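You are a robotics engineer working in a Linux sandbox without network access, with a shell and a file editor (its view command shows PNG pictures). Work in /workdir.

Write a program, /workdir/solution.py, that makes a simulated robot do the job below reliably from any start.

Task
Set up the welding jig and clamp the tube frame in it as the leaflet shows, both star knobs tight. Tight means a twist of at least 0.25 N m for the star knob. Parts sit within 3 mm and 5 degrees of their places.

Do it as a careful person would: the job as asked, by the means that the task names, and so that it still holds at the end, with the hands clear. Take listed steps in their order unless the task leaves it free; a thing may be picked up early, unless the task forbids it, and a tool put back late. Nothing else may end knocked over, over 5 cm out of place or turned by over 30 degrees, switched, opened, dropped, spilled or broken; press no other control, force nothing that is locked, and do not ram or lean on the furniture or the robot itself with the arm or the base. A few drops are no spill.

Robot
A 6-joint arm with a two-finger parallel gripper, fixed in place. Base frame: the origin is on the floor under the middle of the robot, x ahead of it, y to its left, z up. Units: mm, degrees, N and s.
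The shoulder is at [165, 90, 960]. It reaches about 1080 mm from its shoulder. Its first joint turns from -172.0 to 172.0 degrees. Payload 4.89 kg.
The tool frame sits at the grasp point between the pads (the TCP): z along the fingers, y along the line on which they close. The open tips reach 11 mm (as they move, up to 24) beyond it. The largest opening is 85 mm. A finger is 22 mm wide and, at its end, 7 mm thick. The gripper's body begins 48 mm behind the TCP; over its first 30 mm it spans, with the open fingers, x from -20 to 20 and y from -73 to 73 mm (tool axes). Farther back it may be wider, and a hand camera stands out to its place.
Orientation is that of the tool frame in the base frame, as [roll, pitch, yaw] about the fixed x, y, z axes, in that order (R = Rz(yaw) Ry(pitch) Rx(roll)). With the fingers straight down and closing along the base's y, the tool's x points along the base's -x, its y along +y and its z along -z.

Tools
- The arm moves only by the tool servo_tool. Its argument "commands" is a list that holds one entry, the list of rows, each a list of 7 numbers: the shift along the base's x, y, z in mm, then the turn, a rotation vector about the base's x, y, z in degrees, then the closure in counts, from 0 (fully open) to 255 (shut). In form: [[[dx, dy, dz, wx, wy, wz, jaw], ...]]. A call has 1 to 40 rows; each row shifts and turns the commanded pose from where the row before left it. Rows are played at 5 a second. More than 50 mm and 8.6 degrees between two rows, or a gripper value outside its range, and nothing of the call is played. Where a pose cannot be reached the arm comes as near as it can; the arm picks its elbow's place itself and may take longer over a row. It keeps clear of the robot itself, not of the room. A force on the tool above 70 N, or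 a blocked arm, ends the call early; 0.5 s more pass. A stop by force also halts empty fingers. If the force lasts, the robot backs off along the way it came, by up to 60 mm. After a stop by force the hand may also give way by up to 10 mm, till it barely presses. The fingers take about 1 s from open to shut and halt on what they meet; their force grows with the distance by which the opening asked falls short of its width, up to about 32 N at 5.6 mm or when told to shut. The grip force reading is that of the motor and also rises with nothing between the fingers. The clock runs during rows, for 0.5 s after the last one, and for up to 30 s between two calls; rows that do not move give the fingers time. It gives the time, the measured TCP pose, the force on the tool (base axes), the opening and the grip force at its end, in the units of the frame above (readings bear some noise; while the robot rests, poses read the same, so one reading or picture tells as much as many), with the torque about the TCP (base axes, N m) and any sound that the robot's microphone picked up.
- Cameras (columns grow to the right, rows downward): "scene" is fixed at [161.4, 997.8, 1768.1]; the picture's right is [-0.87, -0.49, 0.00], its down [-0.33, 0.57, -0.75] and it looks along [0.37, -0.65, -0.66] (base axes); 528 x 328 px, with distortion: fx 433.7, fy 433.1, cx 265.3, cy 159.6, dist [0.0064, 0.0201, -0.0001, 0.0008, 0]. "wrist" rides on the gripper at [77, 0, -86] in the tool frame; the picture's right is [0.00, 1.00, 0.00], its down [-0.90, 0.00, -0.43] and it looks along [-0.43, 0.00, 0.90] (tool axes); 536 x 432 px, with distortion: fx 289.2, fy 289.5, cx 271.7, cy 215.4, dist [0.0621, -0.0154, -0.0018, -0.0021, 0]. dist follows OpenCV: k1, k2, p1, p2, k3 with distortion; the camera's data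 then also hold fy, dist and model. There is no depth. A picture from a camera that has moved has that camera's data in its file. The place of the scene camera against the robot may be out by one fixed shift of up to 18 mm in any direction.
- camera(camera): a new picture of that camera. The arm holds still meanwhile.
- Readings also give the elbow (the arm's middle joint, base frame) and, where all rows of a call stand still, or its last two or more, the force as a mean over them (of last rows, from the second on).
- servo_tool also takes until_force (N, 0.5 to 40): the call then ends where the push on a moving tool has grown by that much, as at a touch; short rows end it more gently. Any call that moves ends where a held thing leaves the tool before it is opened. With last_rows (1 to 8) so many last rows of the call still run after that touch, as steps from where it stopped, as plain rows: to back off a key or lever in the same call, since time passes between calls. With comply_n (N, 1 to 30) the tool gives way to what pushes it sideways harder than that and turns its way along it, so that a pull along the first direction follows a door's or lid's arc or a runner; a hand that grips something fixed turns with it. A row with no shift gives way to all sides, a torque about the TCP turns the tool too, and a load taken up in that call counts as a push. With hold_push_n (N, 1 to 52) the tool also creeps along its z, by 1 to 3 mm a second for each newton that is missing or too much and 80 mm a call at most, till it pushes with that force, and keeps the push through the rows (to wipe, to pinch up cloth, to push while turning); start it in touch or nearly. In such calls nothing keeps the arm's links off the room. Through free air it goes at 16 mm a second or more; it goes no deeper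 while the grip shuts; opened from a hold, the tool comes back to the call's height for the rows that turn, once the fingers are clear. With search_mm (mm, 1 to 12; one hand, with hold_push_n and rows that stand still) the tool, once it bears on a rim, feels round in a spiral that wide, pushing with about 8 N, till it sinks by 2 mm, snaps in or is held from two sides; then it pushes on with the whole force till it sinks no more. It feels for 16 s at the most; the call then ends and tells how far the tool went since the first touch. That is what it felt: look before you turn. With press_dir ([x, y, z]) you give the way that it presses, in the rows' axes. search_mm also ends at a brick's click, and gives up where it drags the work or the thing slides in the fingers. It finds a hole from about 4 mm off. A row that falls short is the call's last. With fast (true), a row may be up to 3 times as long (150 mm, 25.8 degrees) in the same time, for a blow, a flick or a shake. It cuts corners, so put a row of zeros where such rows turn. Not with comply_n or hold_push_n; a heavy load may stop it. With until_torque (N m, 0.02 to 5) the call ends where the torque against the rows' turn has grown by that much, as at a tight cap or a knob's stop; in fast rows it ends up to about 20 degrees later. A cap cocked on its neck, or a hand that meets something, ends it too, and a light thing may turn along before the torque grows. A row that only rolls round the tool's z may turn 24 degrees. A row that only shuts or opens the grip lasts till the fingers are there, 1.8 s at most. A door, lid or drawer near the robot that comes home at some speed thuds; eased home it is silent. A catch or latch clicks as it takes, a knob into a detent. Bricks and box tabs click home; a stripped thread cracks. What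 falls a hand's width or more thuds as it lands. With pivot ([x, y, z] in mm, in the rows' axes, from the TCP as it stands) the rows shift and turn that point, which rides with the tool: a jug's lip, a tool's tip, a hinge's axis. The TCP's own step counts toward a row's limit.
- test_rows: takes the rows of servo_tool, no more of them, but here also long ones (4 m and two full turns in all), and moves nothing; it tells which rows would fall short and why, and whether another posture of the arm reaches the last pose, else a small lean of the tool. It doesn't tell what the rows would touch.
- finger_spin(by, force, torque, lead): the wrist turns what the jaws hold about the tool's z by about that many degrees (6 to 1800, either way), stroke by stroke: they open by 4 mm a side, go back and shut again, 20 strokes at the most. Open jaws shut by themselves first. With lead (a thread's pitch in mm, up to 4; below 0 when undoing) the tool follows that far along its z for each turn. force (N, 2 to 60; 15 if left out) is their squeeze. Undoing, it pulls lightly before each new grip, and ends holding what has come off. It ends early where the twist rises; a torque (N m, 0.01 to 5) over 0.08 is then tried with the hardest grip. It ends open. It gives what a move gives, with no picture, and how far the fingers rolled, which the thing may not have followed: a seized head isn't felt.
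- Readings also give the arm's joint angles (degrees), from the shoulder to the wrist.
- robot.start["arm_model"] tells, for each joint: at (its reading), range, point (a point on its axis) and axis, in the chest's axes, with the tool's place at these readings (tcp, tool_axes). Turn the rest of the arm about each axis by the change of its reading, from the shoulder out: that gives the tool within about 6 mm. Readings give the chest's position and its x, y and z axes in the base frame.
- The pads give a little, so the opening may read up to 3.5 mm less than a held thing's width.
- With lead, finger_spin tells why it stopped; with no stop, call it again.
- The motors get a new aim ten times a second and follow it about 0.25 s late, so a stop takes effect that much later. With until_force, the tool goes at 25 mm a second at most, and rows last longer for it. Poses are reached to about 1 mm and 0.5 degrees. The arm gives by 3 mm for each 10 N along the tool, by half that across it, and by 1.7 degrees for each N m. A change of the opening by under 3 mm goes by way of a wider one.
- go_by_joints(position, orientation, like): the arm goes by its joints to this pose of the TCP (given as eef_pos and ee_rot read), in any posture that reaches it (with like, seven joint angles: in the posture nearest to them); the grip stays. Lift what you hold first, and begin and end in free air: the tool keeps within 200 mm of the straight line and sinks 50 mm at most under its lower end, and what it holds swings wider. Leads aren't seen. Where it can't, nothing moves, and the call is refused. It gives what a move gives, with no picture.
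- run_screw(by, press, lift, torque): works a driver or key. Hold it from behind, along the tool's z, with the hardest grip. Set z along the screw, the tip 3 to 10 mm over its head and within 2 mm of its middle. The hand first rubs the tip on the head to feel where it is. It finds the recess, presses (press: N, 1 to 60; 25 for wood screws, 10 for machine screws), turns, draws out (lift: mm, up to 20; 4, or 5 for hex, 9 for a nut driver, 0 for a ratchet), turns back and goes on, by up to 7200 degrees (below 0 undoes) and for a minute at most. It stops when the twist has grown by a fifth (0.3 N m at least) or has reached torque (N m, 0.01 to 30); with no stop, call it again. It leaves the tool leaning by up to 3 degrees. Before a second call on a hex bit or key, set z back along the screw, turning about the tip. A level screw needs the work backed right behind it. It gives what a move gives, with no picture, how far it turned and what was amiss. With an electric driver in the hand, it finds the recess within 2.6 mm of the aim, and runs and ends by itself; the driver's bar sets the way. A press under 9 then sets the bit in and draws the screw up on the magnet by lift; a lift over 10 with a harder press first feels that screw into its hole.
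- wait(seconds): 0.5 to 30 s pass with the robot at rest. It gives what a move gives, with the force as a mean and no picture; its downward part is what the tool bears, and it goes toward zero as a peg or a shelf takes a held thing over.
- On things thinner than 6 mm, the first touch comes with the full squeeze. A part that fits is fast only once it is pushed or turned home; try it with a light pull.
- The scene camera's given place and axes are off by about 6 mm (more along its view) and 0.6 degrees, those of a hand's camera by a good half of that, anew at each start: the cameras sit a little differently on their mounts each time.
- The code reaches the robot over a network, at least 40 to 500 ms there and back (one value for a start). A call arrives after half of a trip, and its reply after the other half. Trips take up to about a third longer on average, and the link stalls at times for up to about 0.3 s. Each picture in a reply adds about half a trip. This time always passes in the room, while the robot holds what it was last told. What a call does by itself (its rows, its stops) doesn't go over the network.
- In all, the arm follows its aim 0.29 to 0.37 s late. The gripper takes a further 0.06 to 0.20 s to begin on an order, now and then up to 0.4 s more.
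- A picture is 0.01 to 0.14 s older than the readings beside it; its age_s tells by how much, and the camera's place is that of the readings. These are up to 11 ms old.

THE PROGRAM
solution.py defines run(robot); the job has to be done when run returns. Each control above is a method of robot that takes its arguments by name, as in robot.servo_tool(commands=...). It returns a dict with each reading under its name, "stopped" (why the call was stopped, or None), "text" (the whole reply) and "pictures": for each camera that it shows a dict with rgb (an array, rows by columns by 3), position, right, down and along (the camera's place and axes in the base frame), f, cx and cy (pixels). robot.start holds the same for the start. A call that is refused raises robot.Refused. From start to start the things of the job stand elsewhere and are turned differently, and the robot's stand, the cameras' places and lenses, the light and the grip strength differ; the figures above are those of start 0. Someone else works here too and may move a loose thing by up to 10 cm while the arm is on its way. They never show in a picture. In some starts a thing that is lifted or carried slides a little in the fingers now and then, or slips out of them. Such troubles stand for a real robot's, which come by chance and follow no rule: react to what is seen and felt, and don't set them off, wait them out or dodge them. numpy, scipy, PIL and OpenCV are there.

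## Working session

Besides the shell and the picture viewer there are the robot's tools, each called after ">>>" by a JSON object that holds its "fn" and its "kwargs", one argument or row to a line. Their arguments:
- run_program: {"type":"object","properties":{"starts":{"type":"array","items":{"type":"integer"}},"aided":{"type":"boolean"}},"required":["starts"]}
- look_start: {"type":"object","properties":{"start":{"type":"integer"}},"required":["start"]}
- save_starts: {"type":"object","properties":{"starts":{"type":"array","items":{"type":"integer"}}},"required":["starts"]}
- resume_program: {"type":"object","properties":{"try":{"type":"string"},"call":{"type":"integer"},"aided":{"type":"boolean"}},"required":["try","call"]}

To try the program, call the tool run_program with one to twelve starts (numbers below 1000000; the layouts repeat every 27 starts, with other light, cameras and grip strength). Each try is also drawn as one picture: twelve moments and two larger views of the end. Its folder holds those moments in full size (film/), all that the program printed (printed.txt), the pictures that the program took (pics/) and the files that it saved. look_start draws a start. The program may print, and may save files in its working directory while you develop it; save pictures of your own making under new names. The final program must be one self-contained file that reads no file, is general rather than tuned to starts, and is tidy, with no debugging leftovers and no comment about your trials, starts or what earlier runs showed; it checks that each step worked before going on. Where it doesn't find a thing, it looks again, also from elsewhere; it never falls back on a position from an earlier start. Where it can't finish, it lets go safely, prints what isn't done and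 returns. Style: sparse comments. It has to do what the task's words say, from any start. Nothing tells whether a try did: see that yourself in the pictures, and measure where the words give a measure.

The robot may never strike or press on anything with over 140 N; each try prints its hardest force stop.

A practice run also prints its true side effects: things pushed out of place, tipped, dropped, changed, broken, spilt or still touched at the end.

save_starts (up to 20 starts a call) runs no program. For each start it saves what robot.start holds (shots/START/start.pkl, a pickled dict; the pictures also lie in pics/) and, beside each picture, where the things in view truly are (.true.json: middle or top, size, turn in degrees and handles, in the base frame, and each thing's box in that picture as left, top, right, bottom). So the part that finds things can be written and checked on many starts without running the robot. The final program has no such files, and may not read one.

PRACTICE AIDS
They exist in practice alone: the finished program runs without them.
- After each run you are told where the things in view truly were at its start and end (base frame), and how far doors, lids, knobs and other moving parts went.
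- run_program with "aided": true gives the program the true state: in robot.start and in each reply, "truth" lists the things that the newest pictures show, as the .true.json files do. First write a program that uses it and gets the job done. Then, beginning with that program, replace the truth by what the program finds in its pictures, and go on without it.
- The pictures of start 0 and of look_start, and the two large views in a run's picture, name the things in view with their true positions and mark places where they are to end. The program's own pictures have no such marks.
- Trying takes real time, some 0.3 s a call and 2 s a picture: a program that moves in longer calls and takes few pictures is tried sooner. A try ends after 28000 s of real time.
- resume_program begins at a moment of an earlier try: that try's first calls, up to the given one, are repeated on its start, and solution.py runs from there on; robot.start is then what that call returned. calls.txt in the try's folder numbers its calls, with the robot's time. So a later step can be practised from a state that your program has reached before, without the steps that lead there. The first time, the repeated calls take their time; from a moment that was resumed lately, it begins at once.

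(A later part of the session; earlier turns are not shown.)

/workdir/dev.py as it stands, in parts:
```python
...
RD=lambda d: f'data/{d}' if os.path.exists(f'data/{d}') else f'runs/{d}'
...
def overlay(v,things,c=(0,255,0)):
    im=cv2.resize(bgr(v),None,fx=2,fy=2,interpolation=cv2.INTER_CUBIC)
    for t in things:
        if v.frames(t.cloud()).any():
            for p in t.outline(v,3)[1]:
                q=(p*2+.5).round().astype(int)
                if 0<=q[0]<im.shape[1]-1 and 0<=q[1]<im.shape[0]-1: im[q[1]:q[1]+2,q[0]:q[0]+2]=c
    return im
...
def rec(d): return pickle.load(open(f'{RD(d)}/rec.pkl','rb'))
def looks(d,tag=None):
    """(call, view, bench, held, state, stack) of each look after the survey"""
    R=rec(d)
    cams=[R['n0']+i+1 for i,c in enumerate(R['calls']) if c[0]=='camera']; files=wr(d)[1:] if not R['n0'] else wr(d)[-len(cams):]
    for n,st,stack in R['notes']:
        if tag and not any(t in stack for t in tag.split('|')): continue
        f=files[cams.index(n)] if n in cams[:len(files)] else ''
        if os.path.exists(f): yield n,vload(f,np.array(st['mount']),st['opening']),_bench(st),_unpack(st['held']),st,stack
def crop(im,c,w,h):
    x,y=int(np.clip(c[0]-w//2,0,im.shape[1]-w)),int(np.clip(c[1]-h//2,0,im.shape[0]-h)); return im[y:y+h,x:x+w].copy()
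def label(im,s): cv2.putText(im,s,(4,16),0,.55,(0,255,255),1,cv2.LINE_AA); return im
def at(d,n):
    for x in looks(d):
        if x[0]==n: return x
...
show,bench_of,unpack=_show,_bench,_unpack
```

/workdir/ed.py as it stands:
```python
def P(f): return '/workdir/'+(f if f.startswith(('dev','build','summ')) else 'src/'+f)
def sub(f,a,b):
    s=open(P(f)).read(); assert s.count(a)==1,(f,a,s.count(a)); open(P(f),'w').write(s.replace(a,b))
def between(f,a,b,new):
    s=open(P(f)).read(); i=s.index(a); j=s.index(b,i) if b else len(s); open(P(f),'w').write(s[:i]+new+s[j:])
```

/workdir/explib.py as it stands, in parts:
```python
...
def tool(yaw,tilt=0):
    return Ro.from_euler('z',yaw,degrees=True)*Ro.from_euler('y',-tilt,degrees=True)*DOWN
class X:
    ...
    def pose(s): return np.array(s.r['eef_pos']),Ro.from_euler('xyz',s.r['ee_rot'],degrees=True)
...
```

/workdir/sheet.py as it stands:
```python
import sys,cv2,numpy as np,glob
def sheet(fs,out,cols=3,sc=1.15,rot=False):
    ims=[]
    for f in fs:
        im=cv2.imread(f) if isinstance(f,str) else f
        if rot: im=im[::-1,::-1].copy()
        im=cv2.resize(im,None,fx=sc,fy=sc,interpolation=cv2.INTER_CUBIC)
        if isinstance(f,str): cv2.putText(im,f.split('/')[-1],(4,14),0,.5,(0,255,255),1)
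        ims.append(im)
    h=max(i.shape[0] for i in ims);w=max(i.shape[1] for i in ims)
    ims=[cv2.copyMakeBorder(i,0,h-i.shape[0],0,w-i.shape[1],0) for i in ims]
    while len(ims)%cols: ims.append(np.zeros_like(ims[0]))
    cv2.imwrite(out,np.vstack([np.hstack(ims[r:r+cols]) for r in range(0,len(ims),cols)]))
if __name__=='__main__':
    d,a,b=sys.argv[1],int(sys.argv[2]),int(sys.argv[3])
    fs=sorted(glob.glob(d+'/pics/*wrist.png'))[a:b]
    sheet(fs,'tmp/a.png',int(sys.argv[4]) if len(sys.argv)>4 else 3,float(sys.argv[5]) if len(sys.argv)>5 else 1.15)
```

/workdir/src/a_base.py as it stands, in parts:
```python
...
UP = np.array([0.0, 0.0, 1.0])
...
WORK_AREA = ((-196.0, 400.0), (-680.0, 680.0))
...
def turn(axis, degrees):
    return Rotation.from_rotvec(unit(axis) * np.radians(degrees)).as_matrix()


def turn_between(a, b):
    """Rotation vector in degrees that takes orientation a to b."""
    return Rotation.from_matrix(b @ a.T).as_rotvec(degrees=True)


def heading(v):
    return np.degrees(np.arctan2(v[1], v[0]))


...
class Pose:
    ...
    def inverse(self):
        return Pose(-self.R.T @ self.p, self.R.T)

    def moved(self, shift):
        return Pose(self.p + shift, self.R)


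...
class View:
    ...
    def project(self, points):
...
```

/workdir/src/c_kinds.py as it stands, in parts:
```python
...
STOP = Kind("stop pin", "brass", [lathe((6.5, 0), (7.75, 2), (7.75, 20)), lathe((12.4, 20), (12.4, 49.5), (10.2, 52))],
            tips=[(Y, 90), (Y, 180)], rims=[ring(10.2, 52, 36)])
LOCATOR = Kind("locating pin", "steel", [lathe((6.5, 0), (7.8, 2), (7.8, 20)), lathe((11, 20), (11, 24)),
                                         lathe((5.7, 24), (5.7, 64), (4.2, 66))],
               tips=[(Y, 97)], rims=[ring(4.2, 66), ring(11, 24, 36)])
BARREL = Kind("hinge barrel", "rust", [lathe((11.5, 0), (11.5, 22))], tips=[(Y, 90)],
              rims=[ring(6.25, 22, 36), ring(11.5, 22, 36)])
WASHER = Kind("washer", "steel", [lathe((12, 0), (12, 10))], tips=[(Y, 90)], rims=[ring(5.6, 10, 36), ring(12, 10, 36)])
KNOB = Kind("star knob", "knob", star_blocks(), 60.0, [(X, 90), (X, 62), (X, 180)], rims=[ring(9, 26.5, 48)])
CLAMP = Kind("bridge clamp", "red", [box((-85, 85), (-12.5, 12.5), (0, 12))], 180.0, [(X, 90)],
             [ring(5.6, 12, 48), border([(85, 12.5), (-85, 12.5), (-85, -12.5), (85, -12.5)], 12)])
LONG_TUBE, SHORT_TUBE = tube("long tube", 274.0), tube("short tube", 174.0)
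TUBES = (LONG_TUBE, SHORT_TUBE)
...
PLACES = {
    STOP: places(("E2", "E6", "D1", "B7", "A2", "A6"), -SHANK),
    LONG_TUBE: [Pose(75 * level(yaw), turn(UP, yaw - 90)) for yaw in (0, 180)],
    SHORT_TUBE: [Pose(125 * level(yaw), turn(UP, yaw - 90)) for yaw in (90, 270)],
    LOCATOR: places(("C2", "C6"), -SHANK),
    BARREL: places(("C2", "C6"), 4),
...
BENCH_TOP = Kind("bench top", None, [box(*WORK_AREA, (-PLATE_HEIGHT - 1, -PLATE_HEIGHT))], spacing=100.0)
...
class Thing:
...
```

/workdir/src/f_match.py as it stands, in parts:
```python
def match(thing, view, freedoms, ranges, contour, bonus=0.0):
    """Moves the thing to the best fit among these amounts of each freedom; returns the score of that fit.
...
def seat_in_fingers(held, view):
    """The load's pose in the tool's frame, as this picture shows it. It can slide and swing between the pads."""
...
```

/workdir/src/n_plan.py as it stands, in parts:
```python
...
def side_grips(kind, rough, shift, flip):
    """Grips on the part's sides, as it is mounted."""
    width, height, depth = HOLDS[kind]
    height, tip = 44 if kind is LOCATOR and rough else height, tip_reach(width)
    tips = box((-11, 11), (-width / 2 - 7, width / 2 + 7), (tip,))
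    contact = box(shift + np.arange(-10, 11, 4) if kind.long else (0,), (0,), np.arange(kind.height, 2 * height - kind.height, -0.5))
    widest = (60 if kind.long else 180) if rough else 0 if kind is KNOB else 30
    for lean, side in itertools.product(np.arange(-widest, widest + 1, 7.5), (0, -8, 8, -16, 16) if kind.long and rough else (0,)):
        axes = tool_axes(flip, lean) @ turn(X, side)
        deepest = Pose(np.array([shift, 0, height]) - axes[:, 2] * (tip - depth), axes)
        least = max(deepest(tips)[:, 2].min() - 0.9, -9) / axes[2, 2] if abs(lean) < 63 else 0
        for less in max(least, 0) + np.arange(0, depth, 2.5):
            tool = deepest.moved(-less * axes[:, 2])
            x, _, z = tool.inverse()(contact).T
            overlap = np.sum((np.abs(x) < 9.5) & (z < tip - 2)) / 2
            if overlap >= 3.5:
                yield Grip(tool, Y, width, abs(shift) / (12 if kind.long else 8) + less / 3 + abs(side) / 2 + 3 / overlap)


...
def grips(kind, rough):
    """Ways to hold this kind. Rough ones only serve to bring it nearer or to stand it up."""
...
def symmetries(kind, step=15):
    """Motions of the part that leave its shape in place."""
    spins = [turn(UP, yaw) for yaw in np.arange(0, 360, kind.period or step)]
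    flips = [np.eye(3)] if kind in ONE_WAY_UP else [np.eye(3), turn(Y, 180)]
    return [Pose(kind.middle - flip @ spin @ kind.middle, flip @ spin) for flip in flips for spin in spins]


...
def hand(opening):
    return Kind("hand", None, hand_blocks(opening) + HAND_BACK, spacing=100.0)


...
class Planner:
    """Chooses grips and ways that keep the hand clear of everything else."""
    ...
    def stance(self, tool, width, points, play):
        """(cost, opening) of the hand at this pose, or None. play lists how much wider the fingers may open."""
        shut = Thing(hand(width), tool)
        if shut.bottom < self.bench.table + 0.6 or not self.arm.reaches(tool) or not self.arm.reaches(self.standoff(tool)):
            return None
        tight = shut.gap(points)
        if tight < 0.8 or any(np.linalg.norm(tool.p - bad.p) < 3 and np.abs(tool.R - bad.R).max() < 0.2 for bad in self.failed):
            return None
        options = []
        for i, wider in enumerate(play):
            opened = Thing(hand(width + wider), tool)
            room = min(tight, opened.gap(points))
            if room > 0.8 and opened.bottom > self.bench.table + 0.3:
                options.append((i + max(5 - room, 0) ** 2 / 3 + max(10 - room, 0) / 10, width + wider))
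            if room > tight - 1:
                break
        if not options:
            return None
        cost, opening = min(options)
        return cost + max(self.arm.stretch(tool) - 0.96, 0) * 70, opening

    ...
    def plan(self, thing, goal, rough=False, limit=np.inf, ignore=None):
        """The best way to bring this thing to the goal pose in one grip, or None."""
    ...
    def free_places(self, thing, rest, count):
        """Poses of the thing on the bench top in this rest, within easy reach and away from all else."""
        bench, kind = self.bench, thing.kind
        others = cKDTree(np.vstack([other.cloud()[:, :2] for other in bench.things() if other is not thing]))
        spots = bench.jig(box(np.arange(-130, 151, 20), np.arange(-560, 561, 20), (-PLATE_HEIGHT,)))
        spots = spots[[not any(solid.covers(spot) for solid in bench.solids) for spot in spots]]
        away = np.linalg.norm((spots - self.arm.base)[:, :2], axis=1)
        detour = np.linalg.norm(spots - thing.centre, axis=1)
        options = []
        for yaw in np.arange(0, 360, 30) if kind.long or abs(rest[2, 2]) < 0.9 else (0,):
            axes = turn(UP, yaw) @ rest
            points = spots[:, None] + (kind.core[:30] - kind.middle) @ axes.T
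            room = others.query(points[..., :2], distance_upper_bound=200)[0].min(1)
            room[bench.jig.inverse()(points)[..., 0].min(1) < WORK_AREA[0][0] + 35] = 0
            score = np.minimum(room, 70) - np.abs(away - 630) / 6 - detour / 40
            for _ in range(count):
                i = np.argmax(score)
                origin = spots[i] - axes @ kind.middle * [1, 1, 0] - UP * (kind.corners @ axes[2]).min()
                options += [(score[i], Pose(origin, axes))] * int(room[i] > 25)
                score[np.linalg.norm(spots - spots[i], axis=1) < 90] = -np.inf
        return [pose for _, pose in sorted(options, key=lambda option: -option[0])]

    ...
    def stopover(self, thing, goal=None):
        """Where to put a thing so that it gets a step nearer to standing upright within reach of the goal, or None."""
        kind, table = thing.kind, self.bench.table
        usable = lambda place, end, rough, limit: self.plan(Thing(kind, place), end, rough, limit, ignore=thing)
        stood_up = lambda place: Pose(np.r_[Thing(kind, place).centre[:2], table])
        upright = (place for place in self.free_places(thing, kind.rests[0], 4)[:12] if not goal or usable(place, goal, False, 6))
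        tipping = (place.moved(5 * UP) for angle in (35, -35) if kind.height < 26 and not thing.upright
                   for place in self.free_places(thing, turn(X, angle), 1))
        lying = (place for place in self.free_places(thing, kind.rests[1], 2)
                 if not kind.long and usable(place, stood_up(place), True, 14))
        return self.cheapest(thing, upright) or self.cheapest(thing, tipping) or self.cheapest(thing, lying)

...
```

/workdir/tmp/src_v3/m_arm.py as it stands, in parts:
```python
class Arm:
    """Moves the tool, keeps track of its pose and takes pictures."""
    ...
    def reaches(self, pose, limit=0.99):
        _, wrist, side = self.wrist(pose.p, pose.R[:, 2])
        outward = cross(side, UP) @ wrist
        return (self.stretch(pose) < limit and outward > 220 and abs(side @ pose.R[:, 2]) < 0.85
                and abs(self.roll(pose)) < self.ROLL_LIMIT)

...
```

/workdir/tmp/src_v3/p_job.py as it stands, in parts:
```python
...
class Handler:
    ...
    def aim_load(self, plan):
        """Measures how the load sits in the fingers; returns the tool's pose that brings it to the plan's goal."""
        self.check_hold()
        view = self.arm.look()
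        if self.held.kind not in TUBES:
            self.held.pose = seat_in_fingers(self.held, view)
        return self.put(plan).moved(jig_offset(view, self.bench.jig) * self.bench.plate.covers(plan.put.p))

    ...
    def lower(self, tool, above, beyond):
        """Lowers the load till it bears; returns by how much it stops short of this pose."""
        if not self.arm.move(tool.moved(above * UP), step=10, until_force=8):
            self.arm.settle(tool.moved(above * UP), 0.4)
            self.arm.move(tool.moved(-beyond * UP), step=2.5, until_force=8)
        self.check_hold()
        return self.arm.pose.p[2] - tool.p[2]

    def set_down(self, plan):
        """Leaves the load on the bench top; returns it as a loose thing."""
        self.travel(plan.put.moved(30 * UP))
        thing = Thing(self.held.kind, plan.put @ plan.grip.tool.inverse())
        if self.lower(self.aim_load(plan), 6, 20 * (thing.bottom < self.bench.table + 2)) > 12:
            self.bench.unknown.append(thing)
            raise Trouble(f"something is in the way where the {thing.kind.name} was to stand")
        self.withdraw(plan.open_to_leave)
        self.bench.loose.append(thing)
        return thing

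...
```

```bash
cd /workdir && awk '$1>=440 && $1<=530' runs/014_start11/log.txt | grep -E '^[0-9]+ [<>!]' | grep -vE 'jig_offset|seat_in' | cut -c1-200
```

```text
445 < observe [washer@[962.2, -185.6, 745.1]q0.96, hinge barrel@[965.2, -113.3, 751.6]ax[-0.05, -1.0, 0.0]q0.63]
445 > study hinge barrel@[965.2, -113.3, 751.6]ax[-0.05, -1.0, 0.0]q0.63
452 < observe [hinge barrel@[968.9, -111.2, 751.6]ax[0.87, 0.49, 0.0]q0.70]
452 > mount hinge barrel [0.0, -100.0, 4.0]
452 > choose hinge barrel [749.8, -199.7, 776.1]
452 > free [hinge barrel@[968.9, -111.2, 751.6]ax[0.87, 0.49, 0.0]q0.70] [749.8, -199.7, 776.1]
452 > shift hinge barrel@[968.9, -111.2, 751.6]ax[0.87, 0.49, 0.0]q0.70 [619.4, 280.2, 740.1]
452 > take hinge barrel@[968.9, -111.2, 751.6]ax[0.87, 0.49, 0.0]q0.70 [619.4, 280.2, 740.1]
452 > inspect hinge barrel@[968.9, -111.2, 751.6]ax[0.87, 0.49, 0.0]q0.70 [908.8, -145.2, 820.6]
454 < observe []
454 > grip hinge barrel@[968.9, -111.2, 751.6]ax[0.87, 0.49, 0.0]q0.70 plan(c8.8 t45,45 w23 o37,31)
457 < grip True
457 < take plan(c8.8 t45,45 w23 o37,31)
457 > set_down plan(c8.8 t45,45 w23 o37,31)
458 > aim_load plan(c8.8 t45,45 w23 o37,31)
459 < aim_load [602.1, 275.6, 765.9]
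459 > lower [602.1, 275.6, 765.9] 6 20
465 < lower 2.32
468 < set_down hinge barrel@[619.4, 280.2, 751.1]
468 > study hinge barrel@[619.4, 280.2, 751.1]
474 < observe [hinge barrel@[620.2, 280.5, 751.6]ax[0.21, -0.98, 0.0]q0.67, hinge barrel@[781.1, 324.4, 751.6]ax[0.29, 0.96, 0.0]q0.63]
474 > free [hinge barrel@[620.2, 280.5, 751.6]ax[0.21, -0.98, 0.0]q0.67, hinge barrel@[781.1, 324.4, 751.6]ax[0.29, 0.96, 0.0]q0.63] [749.8, -199.7, 776.1]
474 > shift hinge barrel@[620.2, 280.5, 751.6]ax[0.21, -0.98, 0.0]q0.67 [619.4, 280.2, 740.1]
474 > take hinge barrel@[620.2, 280.5, 751.6]ax[0.21, -0.98, 0.0]q0.67 [619.4, 280.2, 740.1]
474 > inspect hinge barrel@[620.2, 280.5, 751.6]ax[0.21, -0.98, 0.0]q0.67 [602.6, 362.3, 801.6]
476 < observe [hinge barrel@[616.0, 296.0, 751.1]q1.00]
476 > study hinge barrel@[616.0, 296.0, 751.1]q1.00
482 < observe [hinge barrel@[620.0, 279.5, 751.6]ax[-0.96, -0.27, 0.0]q0.61]
482 ! inspect the hinge barrel is no longer where it was
482 ! take the hinge barrel is no longer where it was
482 ! shift the hinge barrel is no longer where it was
482 ! free the hinge barrel is no longer where it was
482 ! choose the hinge barrel is no longer where it was
482 ! mount the hinge barrel is no longer where it was
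482 > recover
482 > search hinge barrel
482 > mount hinge barrel [0.0, -100.0, 4.0]
482 > choose hinge barrel [749.8, -199.7, 776.1]
482 > free [hinge barrel@[620.0, 279.5, 751.6]ax[-0.96, -0.27, 0.0]q0.61] [749.8, -199.7, 776.1]
482 > shift hinge barrel@[620.0, 279.5, 751.6]ax[-0.96, -0.27, 0.0]q0.61 [619.4, 280.2, 740.1]
482 > take hinge barrel@[620.0, 279.5, 751.6]ax[-0.96, -0.27, 0.0]q0.61 [619.4, 280.2, 740.1]
482 > inspect hinge barrel@[620.0, 279.5, 751.6]ax[-0.96, -0.27, 0.0]q0.61 [571.8, 265.9, 835.3]
484 < observe []
484 > grip hinge barrel@[616.9, 279.9, 751.6]ax[-0.96, -0.28, 0.0]q0.61 plan(c6.8 t30,60 w23 o37,31)
487 < grip True
487 < take plan(c6.8 t30,60 w23 o37,31)
487 > set_down plan(c6.8 t30,60 w23 o37,31)
488 > aim_load plan(c6.8 t30,60 w23 o37,31)
489 < aim_load [638.1, 275.2, 763.1]
489 > lower [638.1, 275.2, 763.1] 6 20
493 < lower 3.40
496 < set_down hinge barrel@[619.4, 280.2, 751.1]
496 > study hinge barrel@[619.4, 280.2, 751.1]
502 < observe [hinge barrel@[619.6, 279.6, 751.6]ax[0.3, 0.95, 0.0]q0.68]
502 > free [hinge barrel@[619.6, 279.6, 751.6]ax[0.3, 0.95, 0.0]q0.68] [749.8, -199.7, 776.1]
502 > shift hinge barrel@[619.6, 279.6, 751.6]ax[0.3, 0.95, 0.0]q0.68 [619.4, 280.2, 740.1]
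502 > take hinge barrel@[619.6, 279.6, 751.6]ax[0.3, 0.95, 0.0]q0.68 [619.4, 280.2, 740.1]
502 > inspect hinge barrel@[619.6, 279.6, 751.6]ax[0.3, 0.95, 0.0]q0.68 [645.1, 359.2, 801.6]
504 < observe []
504 > grip hinge barrel@[620.0, 279.8, 751.6]ax[0.29, 0.96, 0.0]q0.68 plan(c6.8 t60,30 w23 o37,31)
509 < grip True
509 < take plan(c6.8 t60,30 w23 o37,31)
509 > set_down plan(c6.8 t60,30 w23 o37,31)
510 > aim_load plan(c6.8 t60,30 w23 o37,31)
511 < aim_load [607.7, 277.1, 769.9]
511 > lower [607.7, 277.1, 769.9] 6 20
517 < lower -0.10
520 < set_down hinge barrel@[619.4, 280.2, 751.1]
520 > study hinge barrel@[619.4, 280.2, 751.1]
526 < observe [hinge barrel@[619.6, 280.5, 751.1]q1.00]
526 < choose hinge barrel@[619.6, 280.5, 751.1]q1.00
526 > take hinge barrel@[619.6, 280.5, 751.1]q1.00 [749.8, -199.7, 776.1]
526 > inspect hinge barrel@[619.6, 280.5, 751.1]q1.00 [615.7, 279.4, 847.1]
528 < observe []
528 > grip hinge barrel@[619.2, 280.6, 751.1]q1.00 plan(c1.5 t0,0 w23 o37,31)
```

```bash
cd /workdir && python summ.py 014 15 | cut -c1800-4000; python - <<'E'
from dev import *
d='014_start15'; R=rec(d); st=R['states'][min(R['states'])]; B=bench_of(st)
print(B.jig.p,heading(B.jig.R[:,0]),B.jig.inverse()(np.array([[61,659,752],[83,672,752],[205,833,752]])))
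E
grep -E '^[0-9]+ [<>!]' runs/014_start15/log.txt | grep -vE 'jig_offset|seat_in' | awk '$1>=750' | grep -E 'observe \[[a-z]|!' | head -20 | cut -c1-200
```

```text
47,0]q0.88 750shift short tube 775+short tube@[60,657,752]ax[-0.84,-0.54,0]q0.99 775shift short tube 801+short tube@[60,657,752]ax[0.86,0.51,0]q0.91 801shift short tube 828+short tube@[61,658,752]ax[0.87,0,0]q0.90 828!no short tube can be gripped 828shift short tube 853+short tube@[60,657,752]ax[0.87,0.49,0]q0.90 

[389.28343204 529.92112465 771.97365694] 45.00570744135191 [[-140.82667673  323.41801888  -19.97365694]
 [-116.07857345  317.05159257  -19.97365694]
 [  84.03539169  344.60882309  -19.97365694]]
750 < observe [short tube@[59.7, 658.1, 752.5]ax[0.88, 0.47, 0.0]q0.88]
775 < observe [short tube@[60.6, 657.9, 752.5]ax[-0.84, -0.54, 0.0]q0.99]
801 < observe [short tube@[60.8, 657.1, 752.5]ax[0.86, 0.51, 0.0]q0.91]
828 < observe [short tube@[61.7, 658.9, 752.5]ax[0.87, 0.5, 0.0]q0.90]
828 ! choose no short tube can be gripped
828 ! mount no short tube can be gripped
853 < observe [short tube@[60.8, 657.3, 752.5]ax[0.87, 0.49, 0.0]q0.90]
881 < observe [short tube@[62.1, 659.4, 752.5]ax[0.88, 0.48, 0.0]q0.89]
907 < observe [short tube@[61.1, 658.4, 752.5]ax[0.87, 0.5, 0.0]q0.91]
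935 < observe [short tube@[62.2, 659.3, 752.5]ax[0.88, 0.48, 0.0]q0.89]
963 < observe [short tube@[63.2, 659.2, 752.5]ax[-0.86, -0.5, 0.0]q0.92]
987 < observe [short tube@[61.8, 657.2, 752.5]ax[-0.86, -0.5, 0.0]q0.95]
1014 < observe [short tube@[62.6, 658.3, 752.5]ax[-0.87, -0.49, 0.0]q0.89]
1038 < observe [short tube@[62.7, 658.8, 752.5]ax[0.86, 0.51, 0.0]q0.96]
1038 ! choose no short tube can be gripped
1038 ! mount no short tube can be gripped
1063 < observe [short tube@[58.8, 656.9, 752.5]ax[0.86, 0.51, 0.0]q0.92]
1086 < observe [short tube@[64.3, 659.5, 752.5]ax[0.86, 0.5, 0.0]q0.94]
1109 < observe [short tube@[62.8, 658.5, 752.5]ax[-0.87, -0.5, 0.0]q0.92]
1133 < observe [short tube@[62.1, 658.6, 752.5]ax[-0.87, -0.5, 0.0]q0.92]
```

```bash
cd /workdir && python - <<'E'
from ed import *
sub('n_plan.py','''            room = others.query(points[..., :2], distance_upper_bound=200)[0].min(1)
            room[bench.jig.inverse()(points)[..., 0].min(1) < WORK_AREA[0][0] + 35] = 0
''','''            on_bench = bench.jig.inverse()(points)[..., :2]
            to_edge = np.minimum(on_bench - BENCH_TOP.low[:2], BENCH_TOP.high[:2] - on_bench).min((1, 2))
            room = np.minimum(others.query(points[..., :2], distance_upper_bound=200)[0].min(1), to_edge / 2)
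''')
sub('n_plan.py','''(place.moved(5 * UP) for angle in (35, -35) if kind.height < 26 and not thing.upright''','''(place for angle in (32, -32) if kind.height < 26 and not thing.upright''')
sub('p_job.py','''self.lower(self.aim_load(plan), 6, 20 * (thing.bottom < self.bench.table + 2)) > 12''','''self.lower(self.aim_load(plan), 6, 20) > 12''')
E
cat > t34.py <<'E'
# planner test for things on their side in recorded benches
from dev import *
import sys
class R0: pass
d=sys.argv[1]; R=rec(d); r=R0(); r.start=R['start']; arm=Arm(r); st=R['states'][sorted(R['states'])[int(sys.argv[2])]]
for kind in (SHORT_TUBE,LONG_TUBE,CLAMP,WASHER,BARREL,KNOB,STOP,LOCATOR):
  for rest in kind.rests[1:]:
    B=bench_of(st); P=Planner(arm,B)
    th=Thing(kind,Pose(B.jig.p)); pl=P.free_places(th,rest,3)[2]; th.pose=pl; B.loose.append(th); goal=B.jig@PLACES[kind][-1]
    out=[]; t=time.time()
    for i in range(4):
        if P.plan(th,goal,limit=6): out.append('OK'); break
        s=P.stopover(th,goal)
        if not s: out.append('NONE'); break
        p=P.plan(th,s,True); out.append(show(p)+f' tilt{np.degrees(np.arccos(s.R[2,2])):.0f} {B.jig.inverse()(s.p)[:2].round()}')
        th.pose=s if abs(s.R[2,2])>.98 or abs(s.R[2,2])<.6 else Pose(np.r_[s.p[:2],B.table],turn(UP,heading(s.R[:,0])))
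    print(kind.name,rest[2].round(1),*out,f'{time.time()-t:.0f}s',flush=True)
E
export OMP_NUM_THREADS=1 OPENBLAS_NUM_THREADS=1; (timeout 500 python t34.py 014_start15 9 > tmp/o1.txt 2>&1 & timeout 500 python t34.py 014_start5 3 > tmp/o2.txt 2>&1; wait); cat tmp/o1.txt tmp/o2.txt
```

```text
short tube [0. 1. 0.] NONE 9s
short tube [ 0. -1.  0.] NONE 9s
long tube [0. 1. 0.] NONE 6s
long tube [ 0. -1.  0.] NONE 6s
bridge clamp [0. 1. 0.] NONE 12s
washer [-1.  0.  0.] plan(c4.9 t30,28 w24 o38,32) tilt32 [ -47. -501.] OK 2s
hinge barrel [-1.  0.  0.] plan(c7.8 t30,60 w23 o37,31) tilt0 [  50. -500.] OK 1s
star knob [0. 1. 0.] plan(c0.3 t0,0 w37 o51,45) tilt90 [-59. 271.] plan(c8.0 t30,60 w37 o51,45) tilt0 [-50. 280.] OK 4s
star knob [0.  0.9 0.5] plan(c4.4 t54,8 w37 o51,45) tilt0 [ -30. -500.] OK 1s
star knob [ 0.  0. -1.] NONE 8s
stop pin [-1.  0.  0.] plan(c1.2 t0,0 w25 o39,33) tilt90 [ -55. -493.] plan(c0.8 t0,0 w25 o39,33) tilt90 [ -55. -493.] plan(c0.8 t0,0 w25 o39,33) tilt90 [ -55. -493.] plan(c0.8 t0,0 w25 o39,33) tilt90 [ -55. -493.] 80s
stop pin [-0.  0. -1.] plan(c8.8 t60,30 w25 o39,33) tilt90 [ -55. -493.] plan(c0.8 t0,0 w25 o39,33) tilt90 [ -55. -493.] plan(c0.8 t0,0 w25 o39,33) tilt90 [ -55. -493.] plan(c0.8 t0,0 w25 o39,33) tilt90 [ -55. -493.] 91s
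locating pin [-1.   0.  -0.1] plan(c8.4 t52,45 w11 o25,19) tilt0 [ -50. -500.] OK 1s
short tube [0. 1. 0.] NONE 6s
short tube [ 0. -1.  0.] NONE 5s
long tube [0. 1. 0.] NONE 5s
Traceback (most recent call last):
  File "/workdir/t34.py", line 9, in <module>
    th=Thing(kind,Pose(B.jig.p)); pl=P.free_places(th,rest,3)[2]; th.pose=pl; B.loose.append(th); goal=B.jig@PLACES[kind][-1]
                                     ~~~~~~~~~~~~~~~~~~~~~~~~^^^
IndexError: list index out of range
```

```bash
cd /workdir && python - <<'E'
from ed import *
sub('n_plan.py','''            score = np.minimum(room, 70) - np.abs(away - 630) / 6 - detour / 40
''','''            score = np.where(room > 25, np.minimum(room, 70) - np.abs(away - 630) / 6 - detour / 40, -np.inf)
''')
sub('n_plan.py','''* int(room[i] > 25)''','''* int(score[i] > -np.inf)''')
sub('n_plan.py','''        upright = (place for place in self.free_places(thing, kind.rests[0], 4)[:12] if not goal or usable(place, goal, False, 6))
''','''        upright = (place for place in self.free_places(thing, kind.rests[0], 4)[:12]
                   if not (goal and thing.upright) or usable(place, goal, False, 6))
''')
sub('n_plan.py','''if not kind.long and usable(place, stood_up''','''if not (kind.long or thing.upright) and usable(place, stood_up''')
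E
cat > tmp/x.py <<'E'
from dev import *
class R0: pass
d='014_start15'; R=rec(d); r=R0(); r.start=R['start']; arm=Arm(r); st=R['states'][sorted(R['states'])[9]]
B=bench_of(st); P=Planner(arm,B); kind=SHORT_TUBE
th=Thing(kind,Pose(B.jig.p))
for a in (32,35):
  pl=P.free_places(th,turn(X,a),1)[0]
  print(Thing(kind,pl).bottom-B.table)
  for g in grips(kind,True):
    if g.across[2]>.9 and abs(g.tool.p[0])<1 and abs(g.tool.R[0,2])<.01:
        for s in symmetries(kind):
            t=pl@s@g.tool
            if t.R[2,2]<-.4: print(a,round(g.cost,1),round(np.degrees(np.arccos(-t.R[2,2]))),[round(Thing(hand(25+w),t).bottom-B.table,1) for w in (0,3,5,8)],arm.reaches(t),[round((t(b)[:,2].min()-B.table),1) for b in hand(25).blocks])
E
python tmp/x.py 2>&1 || PYTHONPATH=. python tmp/x.py
```

```text
0.0
32 3.3 58 [np.float64(-3.0), np.float64(-4.3), np.float64(-5.1), np.float64(-6.3)] False [np.float64(24.1), np.float64(44.3), np.float64(46.6), np.float64(-3.0), np.float64(-0.1), np.float64(-0.1), np.float64(24.5), np.float64(36.8), np.float64(28.6), np.float64(63.3)]
32 3.3 58 [np.float64(-3.0), np.float64(-4.3), np.float64(-5.1), np.float64(-6.3)] False [np.float64(-3.0), np.float64(-0.1), np.float64(-0.1), np.float64(24.1), np.float64(44.3), np.float64(46.6), np.float64(24.5), np.float64(36.8), np.float64(28.6), np.float64(63.3)]
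32 4.1 58 [np.float64(-0.9), np.float64(-2.2), np.float64(-3.0), np.float64(-4.2)] False [np.float64(26.2), np.float64(46.4), np.float64(48.7), np.float64(-0.9), np.float64(2.1), np.float64(2.1), np.float64(26.7), np.float64(38.9), np.float64(30.7), np.float64(65.4)]
32 4.1 58 [np.float64(-0.9), np.float64(-2.2), np.float64(-3.0), np.float64(-4.2)] False [np.float64(-0.9), np.float64(2.1), np.float64(2.1), np.float64(26.2), np.float64(46.4), np.float64(48.7), np.float64(26.7), np.float64(38.9), np.float64(30.7), np.float64(65.4)]
32 4.9 58 [np.float64(1.2), np.float64(-0.1), np.float64(-0.9), np.float64(-2.1)] False [np.float64(28.4), np.float64(48.5), np.float64(50.8), np.float64(1.2), np.float64(4.2), np.float64(4.2), np.float64(28.8), np.float64(41.1), np.float64(32.8), np.float64(67.6)]
32 4.9 58 [np.float64(1.2), np.float64(-0.1), np.float64(-0.9), np.float64(-2.1)] False [np.float64(1.2), np.float64(4.2), np.float64(4.2), np.float64(28.4), np.float64(48.5), np.float64(50.8), np.float64(28.8), np.float64(41.1), np.float64(32.8), np.float64(67.6)]
32 5.5 58 [np.float64(2.8), np.float64(1.5), np.float64(0.7), np.float64(-0.5)] False [np.float64(29.9), np.float64(50.1), np.float64(52.4), np.float64(2.8), np.float64(5.8), np.float64(5.8), np.float64(30.4), np.float64(42.7), np.float64(34.4), np.float64(69.1)]
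32 5.5 58 [np.float64(2.8), np.float64(1.5), np.float64(0.7), np.float64(-0.5)] False [np.float64(2.8), np.float64(5.8), np.float64(5.8), np.float64(29.9), np.float64(50.1), np.float64(52.4), np.float64(30.4), np.float64(42.7), np.float64(34.4), np.float64(69.1)]
32 3.3 58 [np.float64(-3.0), np.float64(-4.3), np.float64(-5.1), np.float64(-6.3)] False [np.float64(-3.0), np.float64(-0.1), np.float64(-0.1), np.float64(24.1), np.float64(44.3), np.float64(46.6), np.float64(24.5), np.float64(36.8), np.float64(28.6), np.float64(63.3)]
32 3.3 58 [np.float64(-3.0), np.float64(-4.3), np.float64(-5.1), np.float64(-6.3)] False [np.float64(24.1), np.float64(44.3), np.float64(46.6), np.float64(-3.0), np.float64(-0.1), np.float64(-0.1), np.float64(24.5), np.float64(36.8), np.float64(28.6), np.float64(63.3)]
32 4.1 58 [np.float64(-0.9), np.float64(-2.2), np.float64(-3.0), np.float64(-4.2)] False [np.float64(-0.9), np.float64(2.1), np.float64(2.1), np.float64(26.2), np.float64(46.4), np.float64(48.7), np.float64(26.7), np.float64(38.9), np.float64(30.7), np.float64(65.4)]
32 4.1 58 [np.float64(-0.9), np.float64(-2.2), np.float64(-3.0), np.float64(-4.2)] False [np.float64(26.2), np.float64(46.4), np.float64(48.7), np.float64(-0.9), np.float64(2.1), np.float64(2.1), np.float64(26.7), np.float64(38.9), np.float64(30.7), np.float64(65.4)]
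32 4.9 58 [np.float64(1.2), np.float64(-0.1), np.float64(-0.9), np.float64(-2.1)] False [np.float64(1.2), np.float64(4.2), np.float64(4.2), np.float64(28.4), np.float64(48.5), np.float64(50.8), np.float64(28.8), np.float64(41.1), np.float64(32.8), np.float64(67.6)]
32 4.9 58 [np.float64(1.2), np.float64(-0.1), np.float64(-0.9), np.float64(-2.1)] False [np.float64(28.4), np.float64(48.5), np.float64(50.8), np.float64(1.2), np.float64(4.2), np.float64(4.2), np.float64(28.8), np.float64(41.1), np.float64(32.8), np.float64(67.6)]
32 5.5 58 [np.float64(2.8), np.float64(1.5), np.float64(0.7), np.float64(-0.5)] False [np.float64(2.8), np.float64(5.8), np.float64(5.8), np.float64(29.9), np.float64(50.1), np.float64(52.4), np.float64(30.4), np.float64(42.7), np.float64(34.4), np.float64(69.1)]
32 5.5 58 [np.float64(2.8), np.float64(1.5), np.float64(0.7), np.float64(-0.5)] False [np.float64(29.9), np.float64(50.1), np.float64(52.4), np.float64(2.8), np.float64(5.8), np.float64(5.8), np.float64(30.4), np.float64(42.7), np.float64(34.4), np.float64(69.1)]
0.0
35 3.3 55 [np.float64(-2.6), np.float64(-3.8), np.float64(-4.6), np.float64(-5.8)] False [np.float64(23.6), np.float64(45.4), np.float64(48.1), np.float64(-2.6), np.float64(3.0), np.float64(3.0), np.float64(28.5), np.float64(41.6), np.float64(34.2), np.float64(74.7)]
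35 3.3 55 [np.float64(-2.6), np.float64(-3.8), np.float64(-4.6), np.float64(-5.8)] False [np.float64(-2.6), np.float64(3.0), np.float64(3.0), np.float64(23.6), np.float64(45.4), np.float64(48.1), np.float64(28.5), np.float64(41.6), np.float64(34.2), np.float64(74.7)]
35 4.1 55 [np.float64(-0.3), np.float64(-1.5), np.float64(-2.3), np.float64(-3.5)] False [np.float64(25.9), np.float64(47.7), np.float64(50.3), np.float64(-0.3), np.float64(5.3), np.float64(5.3), np.float64(30.8), np.float64(43.9), np.float64(36.5), np.float64(77.0)]
35 4.1 55 [np.float64(-0.3), np.float64(-1.5), np.float64(-2.3), np.float64(-3.5)] False [np.float64(-0.3), np.float64(5.3), np.float64(5.3), np.float64(25.9), np.float64(47.7), np.float64(50.3), np.float64(30.8), np.float64(43.9), np.float64(36.5), np.float64(77.0)]
35 4.9 55 [np.float64(2.0), np.float64(0.8), np.float64(-0.0), np.float64(-1.2)] False [np.float64(28.2), np.float64(50.0), np.float64(52.6), np.float64(2.0), np.float64(7.6), np.float64(7.6), np.float64(33.1), np.float64(46.2), np.float64(38.8), np.float64(79.3)]
35 4.9 55 [np.float64(2.0), np.float64(0.8), np.float64(-0.0), np.float64(-1.2)] False [np.float64(2.0), np.float64(7.6), np.float64(7.6), np.float64(28.2), np.float64(50.0), np.float64(52.6), np.float64(33.1), np.float64(46.2), np.float64(38.8), np.float64(79.3)]
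35 5.5 55 [np.float64(3.7), np.float64(2.5), np.float64(1.7), np.float64(0.6)] False [np.float64(29.9), np.float64(51.7), np.float64(54.4), np.float64(3.7), np.float64(9.3), np.float64(9.3), np.float64(34.8), np.float64(47.9), np.float64(40.5), np.float64(81.0)]
35 5.5 55 [np.float64(3.7), np.float64(2.5), np.float64(1.7), np.float64(0.6)] False [np.float64(3.7), np.float64(9.3), np.float64(9.3), np.float64(29.9), np.float64(51.7), np.float64(54.4), np.float64(34.8), np.float64(47.9), np.float64(40.5), np.float64(81.0)]
35 3.3 55 [np.float64(-2.6), np.float64(-3.8), np.float64(-4.6), np.float64(-5.8)] False [np.float64(-2.6), np.float64(3.0), np.float64(3.0), np.float64(23.6), np.float64(45.4), np.float64(48.1), np.float64(28.5), np.float64(41.6), np.float64(34.2), np.float64(74.7)]
35 3.3 55 [np.float64(-2.6), np.float64(-3.8), np.float64(-4.6), np.float64(-5.8)] False [np.float64(23.6), np.float64(45.4), np.float64(48.1), np.float64(-2.6), np.float64(3.0), np.float64(3.0), np.float64(28.5), np.float64(41.6), np.float64(34.2), np.float64(74.7)]
35 4.1 55 [np.float64(-0.3), np.float64(-1.5), np.float64(-2.3), np.float64(-3.5)] False [np.float64(-0.3), np.float64(5.3), np.float64(5.3), np.float64(25.9), np.float64(47.7), np.float64(50.3), np.float64(30.8), np.float64(43.9), np.float64(36.5), np.float64(77.0)]
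35 4.1 55 [np.float64(-0.3), np.float64(-1.5), np.float64(-2.3), np.float64(-3.5)] False [np.float64(25.9), np.float64(47.7), np.float64(50.3), np.float64(-0.3), np.float64(5.3), np.float64(5.3), np.float64(30.8), np.float64(43.9), np.float64(36.5), np.float64(77.0)]
35 4.9 55 [np.float64(2.0), np.float64(0.8), np.float64(-0.0), np.float64(-1.2)] False [np.float64(2.0), np.float64(7.6), np.float64(7.6), np.float64(28.2), np.float64(50.0), np.float64(52.6), np.float64(33.1), np.float64(46.2), np.float64(38.8), np.float64(79.3)]
35 4.9 55 [np.float64(2.0), np.float64(0.8), np.float64(-0.0), np.float64(-1.2)] False [np.float64(28.2), np.float64(50.0), np.float64(52.6), np.float64(2.0), np.float64(7.6), np.float64(7.6), np.float64(33.1), np.float64(46.2), np.float64(38.8), np.float64(79.3)]
35 5.5 55 [np.float64(3.7), np.float64(2.5), np.float64(1.7), np.float64(0.6)] False [np.float64(3.7), np.float64(9.3), np.float64(9.3), np.float64(29.9), np.float64(51.7), np.float64(54.4), np.float64(34.8), np.float64(47.9), np.float64(40.5), np.float64(81.0)]
35 5.5 55 [np.float64(3.7), np.float64(2.5), np.float64(1.7), np.float64(0.6)] False [np.float64(29.9), np.float64(51.7), np.float64(54.4), np.float64(3.7), np.float64(9.3), np.float64(9.3), np.float64(34.8), np.float64(47.9), np.float64(40.5), np.float64(81.0)]
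```

```bash
cd /workdir && python - <<'E'
from ed import *
sub('n_plan.py','''            if room > tight - 1:
                break''','''            if options and room > tight - 1:
                break''')
E
sed -i 's/P.free_places(th,rest,3)\[2\]/P.free_places(th,rest,3)[:3][-1]/; s/goal=B.jig@PLACES\[kind\]\[-1\]/goal=B.jig@PLACES[kind][-1]; B.mounted=[m for m in B.mounted if KINDS.index(m.kind)<KINDS.index(kind)]/' t34.py
export OMP_NUM_THREADS=1 OPENBLAS_NUM_THREADS=1; (timeout 500 python t34.py 014_start15 9 > tmp/o1.txt 2>&1 & timeout 500 python t34.py 014_start5 3 > tmp/o2.txt 2>&1; wait); cat tmp/o1.txt tmp/o2.txt
```

```text
short tube [0. 1. 0.] plan(c10.6 t0,58 w25X o39,30) tilt32 [   4. -502.] OK 9s
short tube [ 0. -1.  0.] plan(c10.4 t0,58 w25X o39,30) tilt32 [   4. -502.] OK 6s
long tube [0. 1. 0.] plan(c10.6 t0,58 w25X o39,30) tilt32 [ -36. -518.] OK 8s
long tube [ 0. -1.  0.] plan(c10.7 t0,58 w25X o39,30) tilt32 [-96. 338.] OK 6s
bridge clamp [0. 1. 0.] plan(c9.5 t0,58 w12X o26,17) tilt32 [-113. -541.] OK 6s
washer [-1.  0.  0.] plan(c4.9 t30,28 w24 o38,32) tilt32 [ -47. -501.] OK 3s
hinge barrel [-1.  0.  0.] plan(c7.8 t30,60 w23 o37,31) tilt0 [  50. -500.] OK 1s
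star knob [0. 1. 0.] plan(c0.3 t0,0 w37 o51,45) tilt90 [-59. 271.] plan(c8.0 t30,60 w37 o51,45) tilt0 [-50. 280.] OK 4s
star knob [0.  0.9 0.5] plan(c4.4 t54,8 w37 o51,45) tilt0 [ -30. -500.] OK 1s
star knob [ 0.  0. -1.] NONE 11s
stop pin [-1.  0.  0.] plan(c7.5 t37,53 w25 o39,33) tilt0 [ -50. -500.] OK 1s
stop pin [-0.  0. -1.] plan(c8.8 t60,30 w25 o39,33) tilt90 [ -55. -493.] plan(c7.2 t37,53 w25 o39,33) tilt0 [ -50. -500.] OK 6s
locating pin [-1.   0.  -0.1] plan(c8.4 t52,45 w11 o25,19) tilt0 [ -50. -500.] OK 1s
/workdir/t34.py:15: RuntimeWarning: invalid value encountered in arccos
  p=P.plan(th,s,True); out.append(show(p)+f' tilt{np.degrees(np.arccos(s.R[2,2])):.0f} {B.jig.inverse()(s.p)[:2].round()}')
short tube [0. 1. 0.] plan(c12.4 t0,58 w25X o39,30) tilt32 [104. 517.] plan(c5.5 t8,8 w25 o39,33) tiltnan [-50. 560.] OK 13s
short tube [ 0. -1.  0.] plan(c12.1 t0,58 w25X o39,30) tilt32 [-116.  543.] OK 5s
long tube [0. 1. 0.] plan(c14.6 t0,58 w25X o39,30) tilt32 [104. 517.] plan(c5.7 t8,8 w25 o39,33) tilt0 [-10. 560.] OK 9s
long tube [ 0. -1.  0.] plan(c12.9 t0,58 w25X o39,30) tilt32 [104. 517.] plan(c5.5 t8,8 w25 o39,33) tilt0 [-10. 560.] OK 9s
bridge clamp [0. 1. 0.] plan(c11.5 t0,58 w12X o26,17) tilt32 [ 67. 502.] OK 7s
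washer [-1.  0.  0.] plan(c4.9 t30,28 w24 o38,32) tilt32 [-88. 301.] OK 3s
hinge barrel [-1.  0.  0.] plan(c7.0 t37,53 w23 o37,31) tilt0 [-90. 300.] OK 1s
star knob [0. 1. 0.] plan(c6.4 t30,60 w37 o51,45) tilt0 [-110.  300.] OK 1s
star knob [0.  0.9 0.5] plan(c4.4 t32,30 w37 o51,45) tilt0 [-110.  300.] OK 1s
star knob [ 0.  0. -1.] NONE 10s
stop pin [-1.  0.  0.] plan(c7.5 t37,53 w25 o39,33) tilt0 [-110.  300.] OK 1s
stop pin [-0.  0. -1.] plan(c8.8 t38,53 w25 o39,33) tilt90 [-110.  274.] plan(c7.7 t60,30 w25 o39,33) tilt0 [-70. 560.] OK 7s
locating pin [-1.   0.  -0.1] plan(c8.0 t52,45 w11 o25,19) tilt0 [-90. 300.] OK 1s
```

```bash
cd /workdir && python - <<'E'
from ed import *
sub('n_plan.py','''np.arange(0, depth, 2.5):''','''np.arange(0, depth + 3 * (abs(lean) > 117), 2.5):''')
E
sed -i 's/^for kind in (SHORT_TUBE,LONG_TUBE,CLAMP,WASHER,BARREL,KNOB,STOP,LOCATOR):/for kind in eval(os.environ.get("K","KINDS")):/' t34.py
export OMP_NUM_THREADS=1 OPENBLAS_NUM_THREADS=1 K="[KNOB]"; (timeout 500 python t34.py 014_start15 9 > tmp/o1.txt 2>&1 & timeout 500 python t34.py 014_start5 15 > tmp/o2.txt 2>&1; wait); cat tmp/o1.txt tmp/o2.txt
```

```text
star knob [0. 1. 0.] plan(c0.3 t0,0 w37 o51,45) tilt90 [-59. 271.] plan(c8.0 t30,60 w37 o51,45) tilt0 [-50. 280.] OK 6s
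star knob [0.  0.9 0.5] plan(c4.4 t54,8 w37 o51,45) tilt0 [ -30. -500.] OK 1s
star knob [ 0.  0. -1.] plan(c11.4 t30,60 w37 o51,45) tilt90 [  37. -523.] plan(c7.4 t30,60 w37 o51,45) tilt0 [-50. 280.] OK 12s
star knob [0. 1. 0.] plan(c6.4 t30,60 w37 o51,45) tilt0 [-30. 280.] OK 1s
star knob [0.  0.9 0.5] plan(c4.4 t32,30 w37 o51,45) tilt0 [-30. 280.] OK 1s
star knob [ 0.  0. -1.] plan(c10.6 t30,60 w37 o51,45) tilt90 [-30. 293.] plan(c6.6 t45,45 w37 o51,45) tilt0 [-30. 280.] OK 11s
```

```bash
cd /workdir && cat > t35.py <<'E'
# in-hand readings that differ from the nominal grip
from dev import *
import sys
for d in sys.argv[1:]:
    L=open(RD(d)+'/log.txt').read().split('\n'); tot=0
    for n,v,B,held,st,stack in looks(d,'aim_load'):
        if held.kind in TUBES: continue
        tot+=1; p=seat_in_fingers(held,v); rel=np.r_[(p(held.kind.middle)-held.centre).round(1),turn_between(held.pose.R,p.R)[1].round(1)]
        nxt=[l.split(' ',1)[1] for l in L if l[:1].isdigit() and n<=int(l.split()[0])<n+12 and re.match(r'\d+ < (lower|feel_in)',l)]
        if abs(rel[0])>1.8 or abs(rel[2])>1 or abs(rel[3])>.5: print(d[9:],n,held.kind.name,rel,nxt,flush=True)
    print(d,tot)
E
export OMP_NUM_THREADS=1 OPENBLAS_NUM_THREADS=1; (timeout 560 python -u t35.py 014_start{5,6,11,13,14,15} > tmp/o1.txt 2>&1 & timeout 560 python -u t35.py 014_start{16,17,18,19,20,21} > tmp/o2.txt 2>&1; wait); cat tmp/o1.txt tmp/o2.txt | cut -c1-200
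```

```text
5 314 locating pin [2.4 0.  0.  0. ] ['< lower 0.37']
014_start5 20
6 358 locating pin [-1.5  0.  12.4  7.3] ['< lower -7.09']
6 730 star knob [2.7 0.  0.  0. ] ['< lower 10.80']
014_start6 19
014_start11 20
014_start13 18
014_start14 18
014_start15 6
16 257 stop pin [-4.  -0.   5.9  2.7] ['< lower -4.72']
16 675 star knob [ 2. -0. -0.  0.] ['< lower 7.20']
014_start16 21
014_start17 18
014_start18 5
014_start19 6
20 148 stop pin [ 1.4 -0.  -2.6  1. ] ['< lower -3.19']
014_start20 8
014_start21 13
```

```bash
cd /workdir && rm -f tmp/a.png; timeout 300 python - <<'E'
from dev import *
ims=[]
for d,n in (('6',358),('16',257),('20',148),('6',730),('5',314)):
    n,v,B,held,st,stack=at('014_start'+d,n); p=seat_in_fingers(held,v)
    a,b=Thing(held.kind,v.tool@held.pose),Thing(held.kind,v.tool@p); c=2*v.project(a.centre)
    ims+=[label(crop(overlay(v,[a],(0,0,255)),c,400,400),f'{d}:{n} nominal'),label(crop(overlay(v,[b]),c,400,400),'read')]
sheet(ims,'tmp/a.png',4,1)
E
```

```text
(no output)
```

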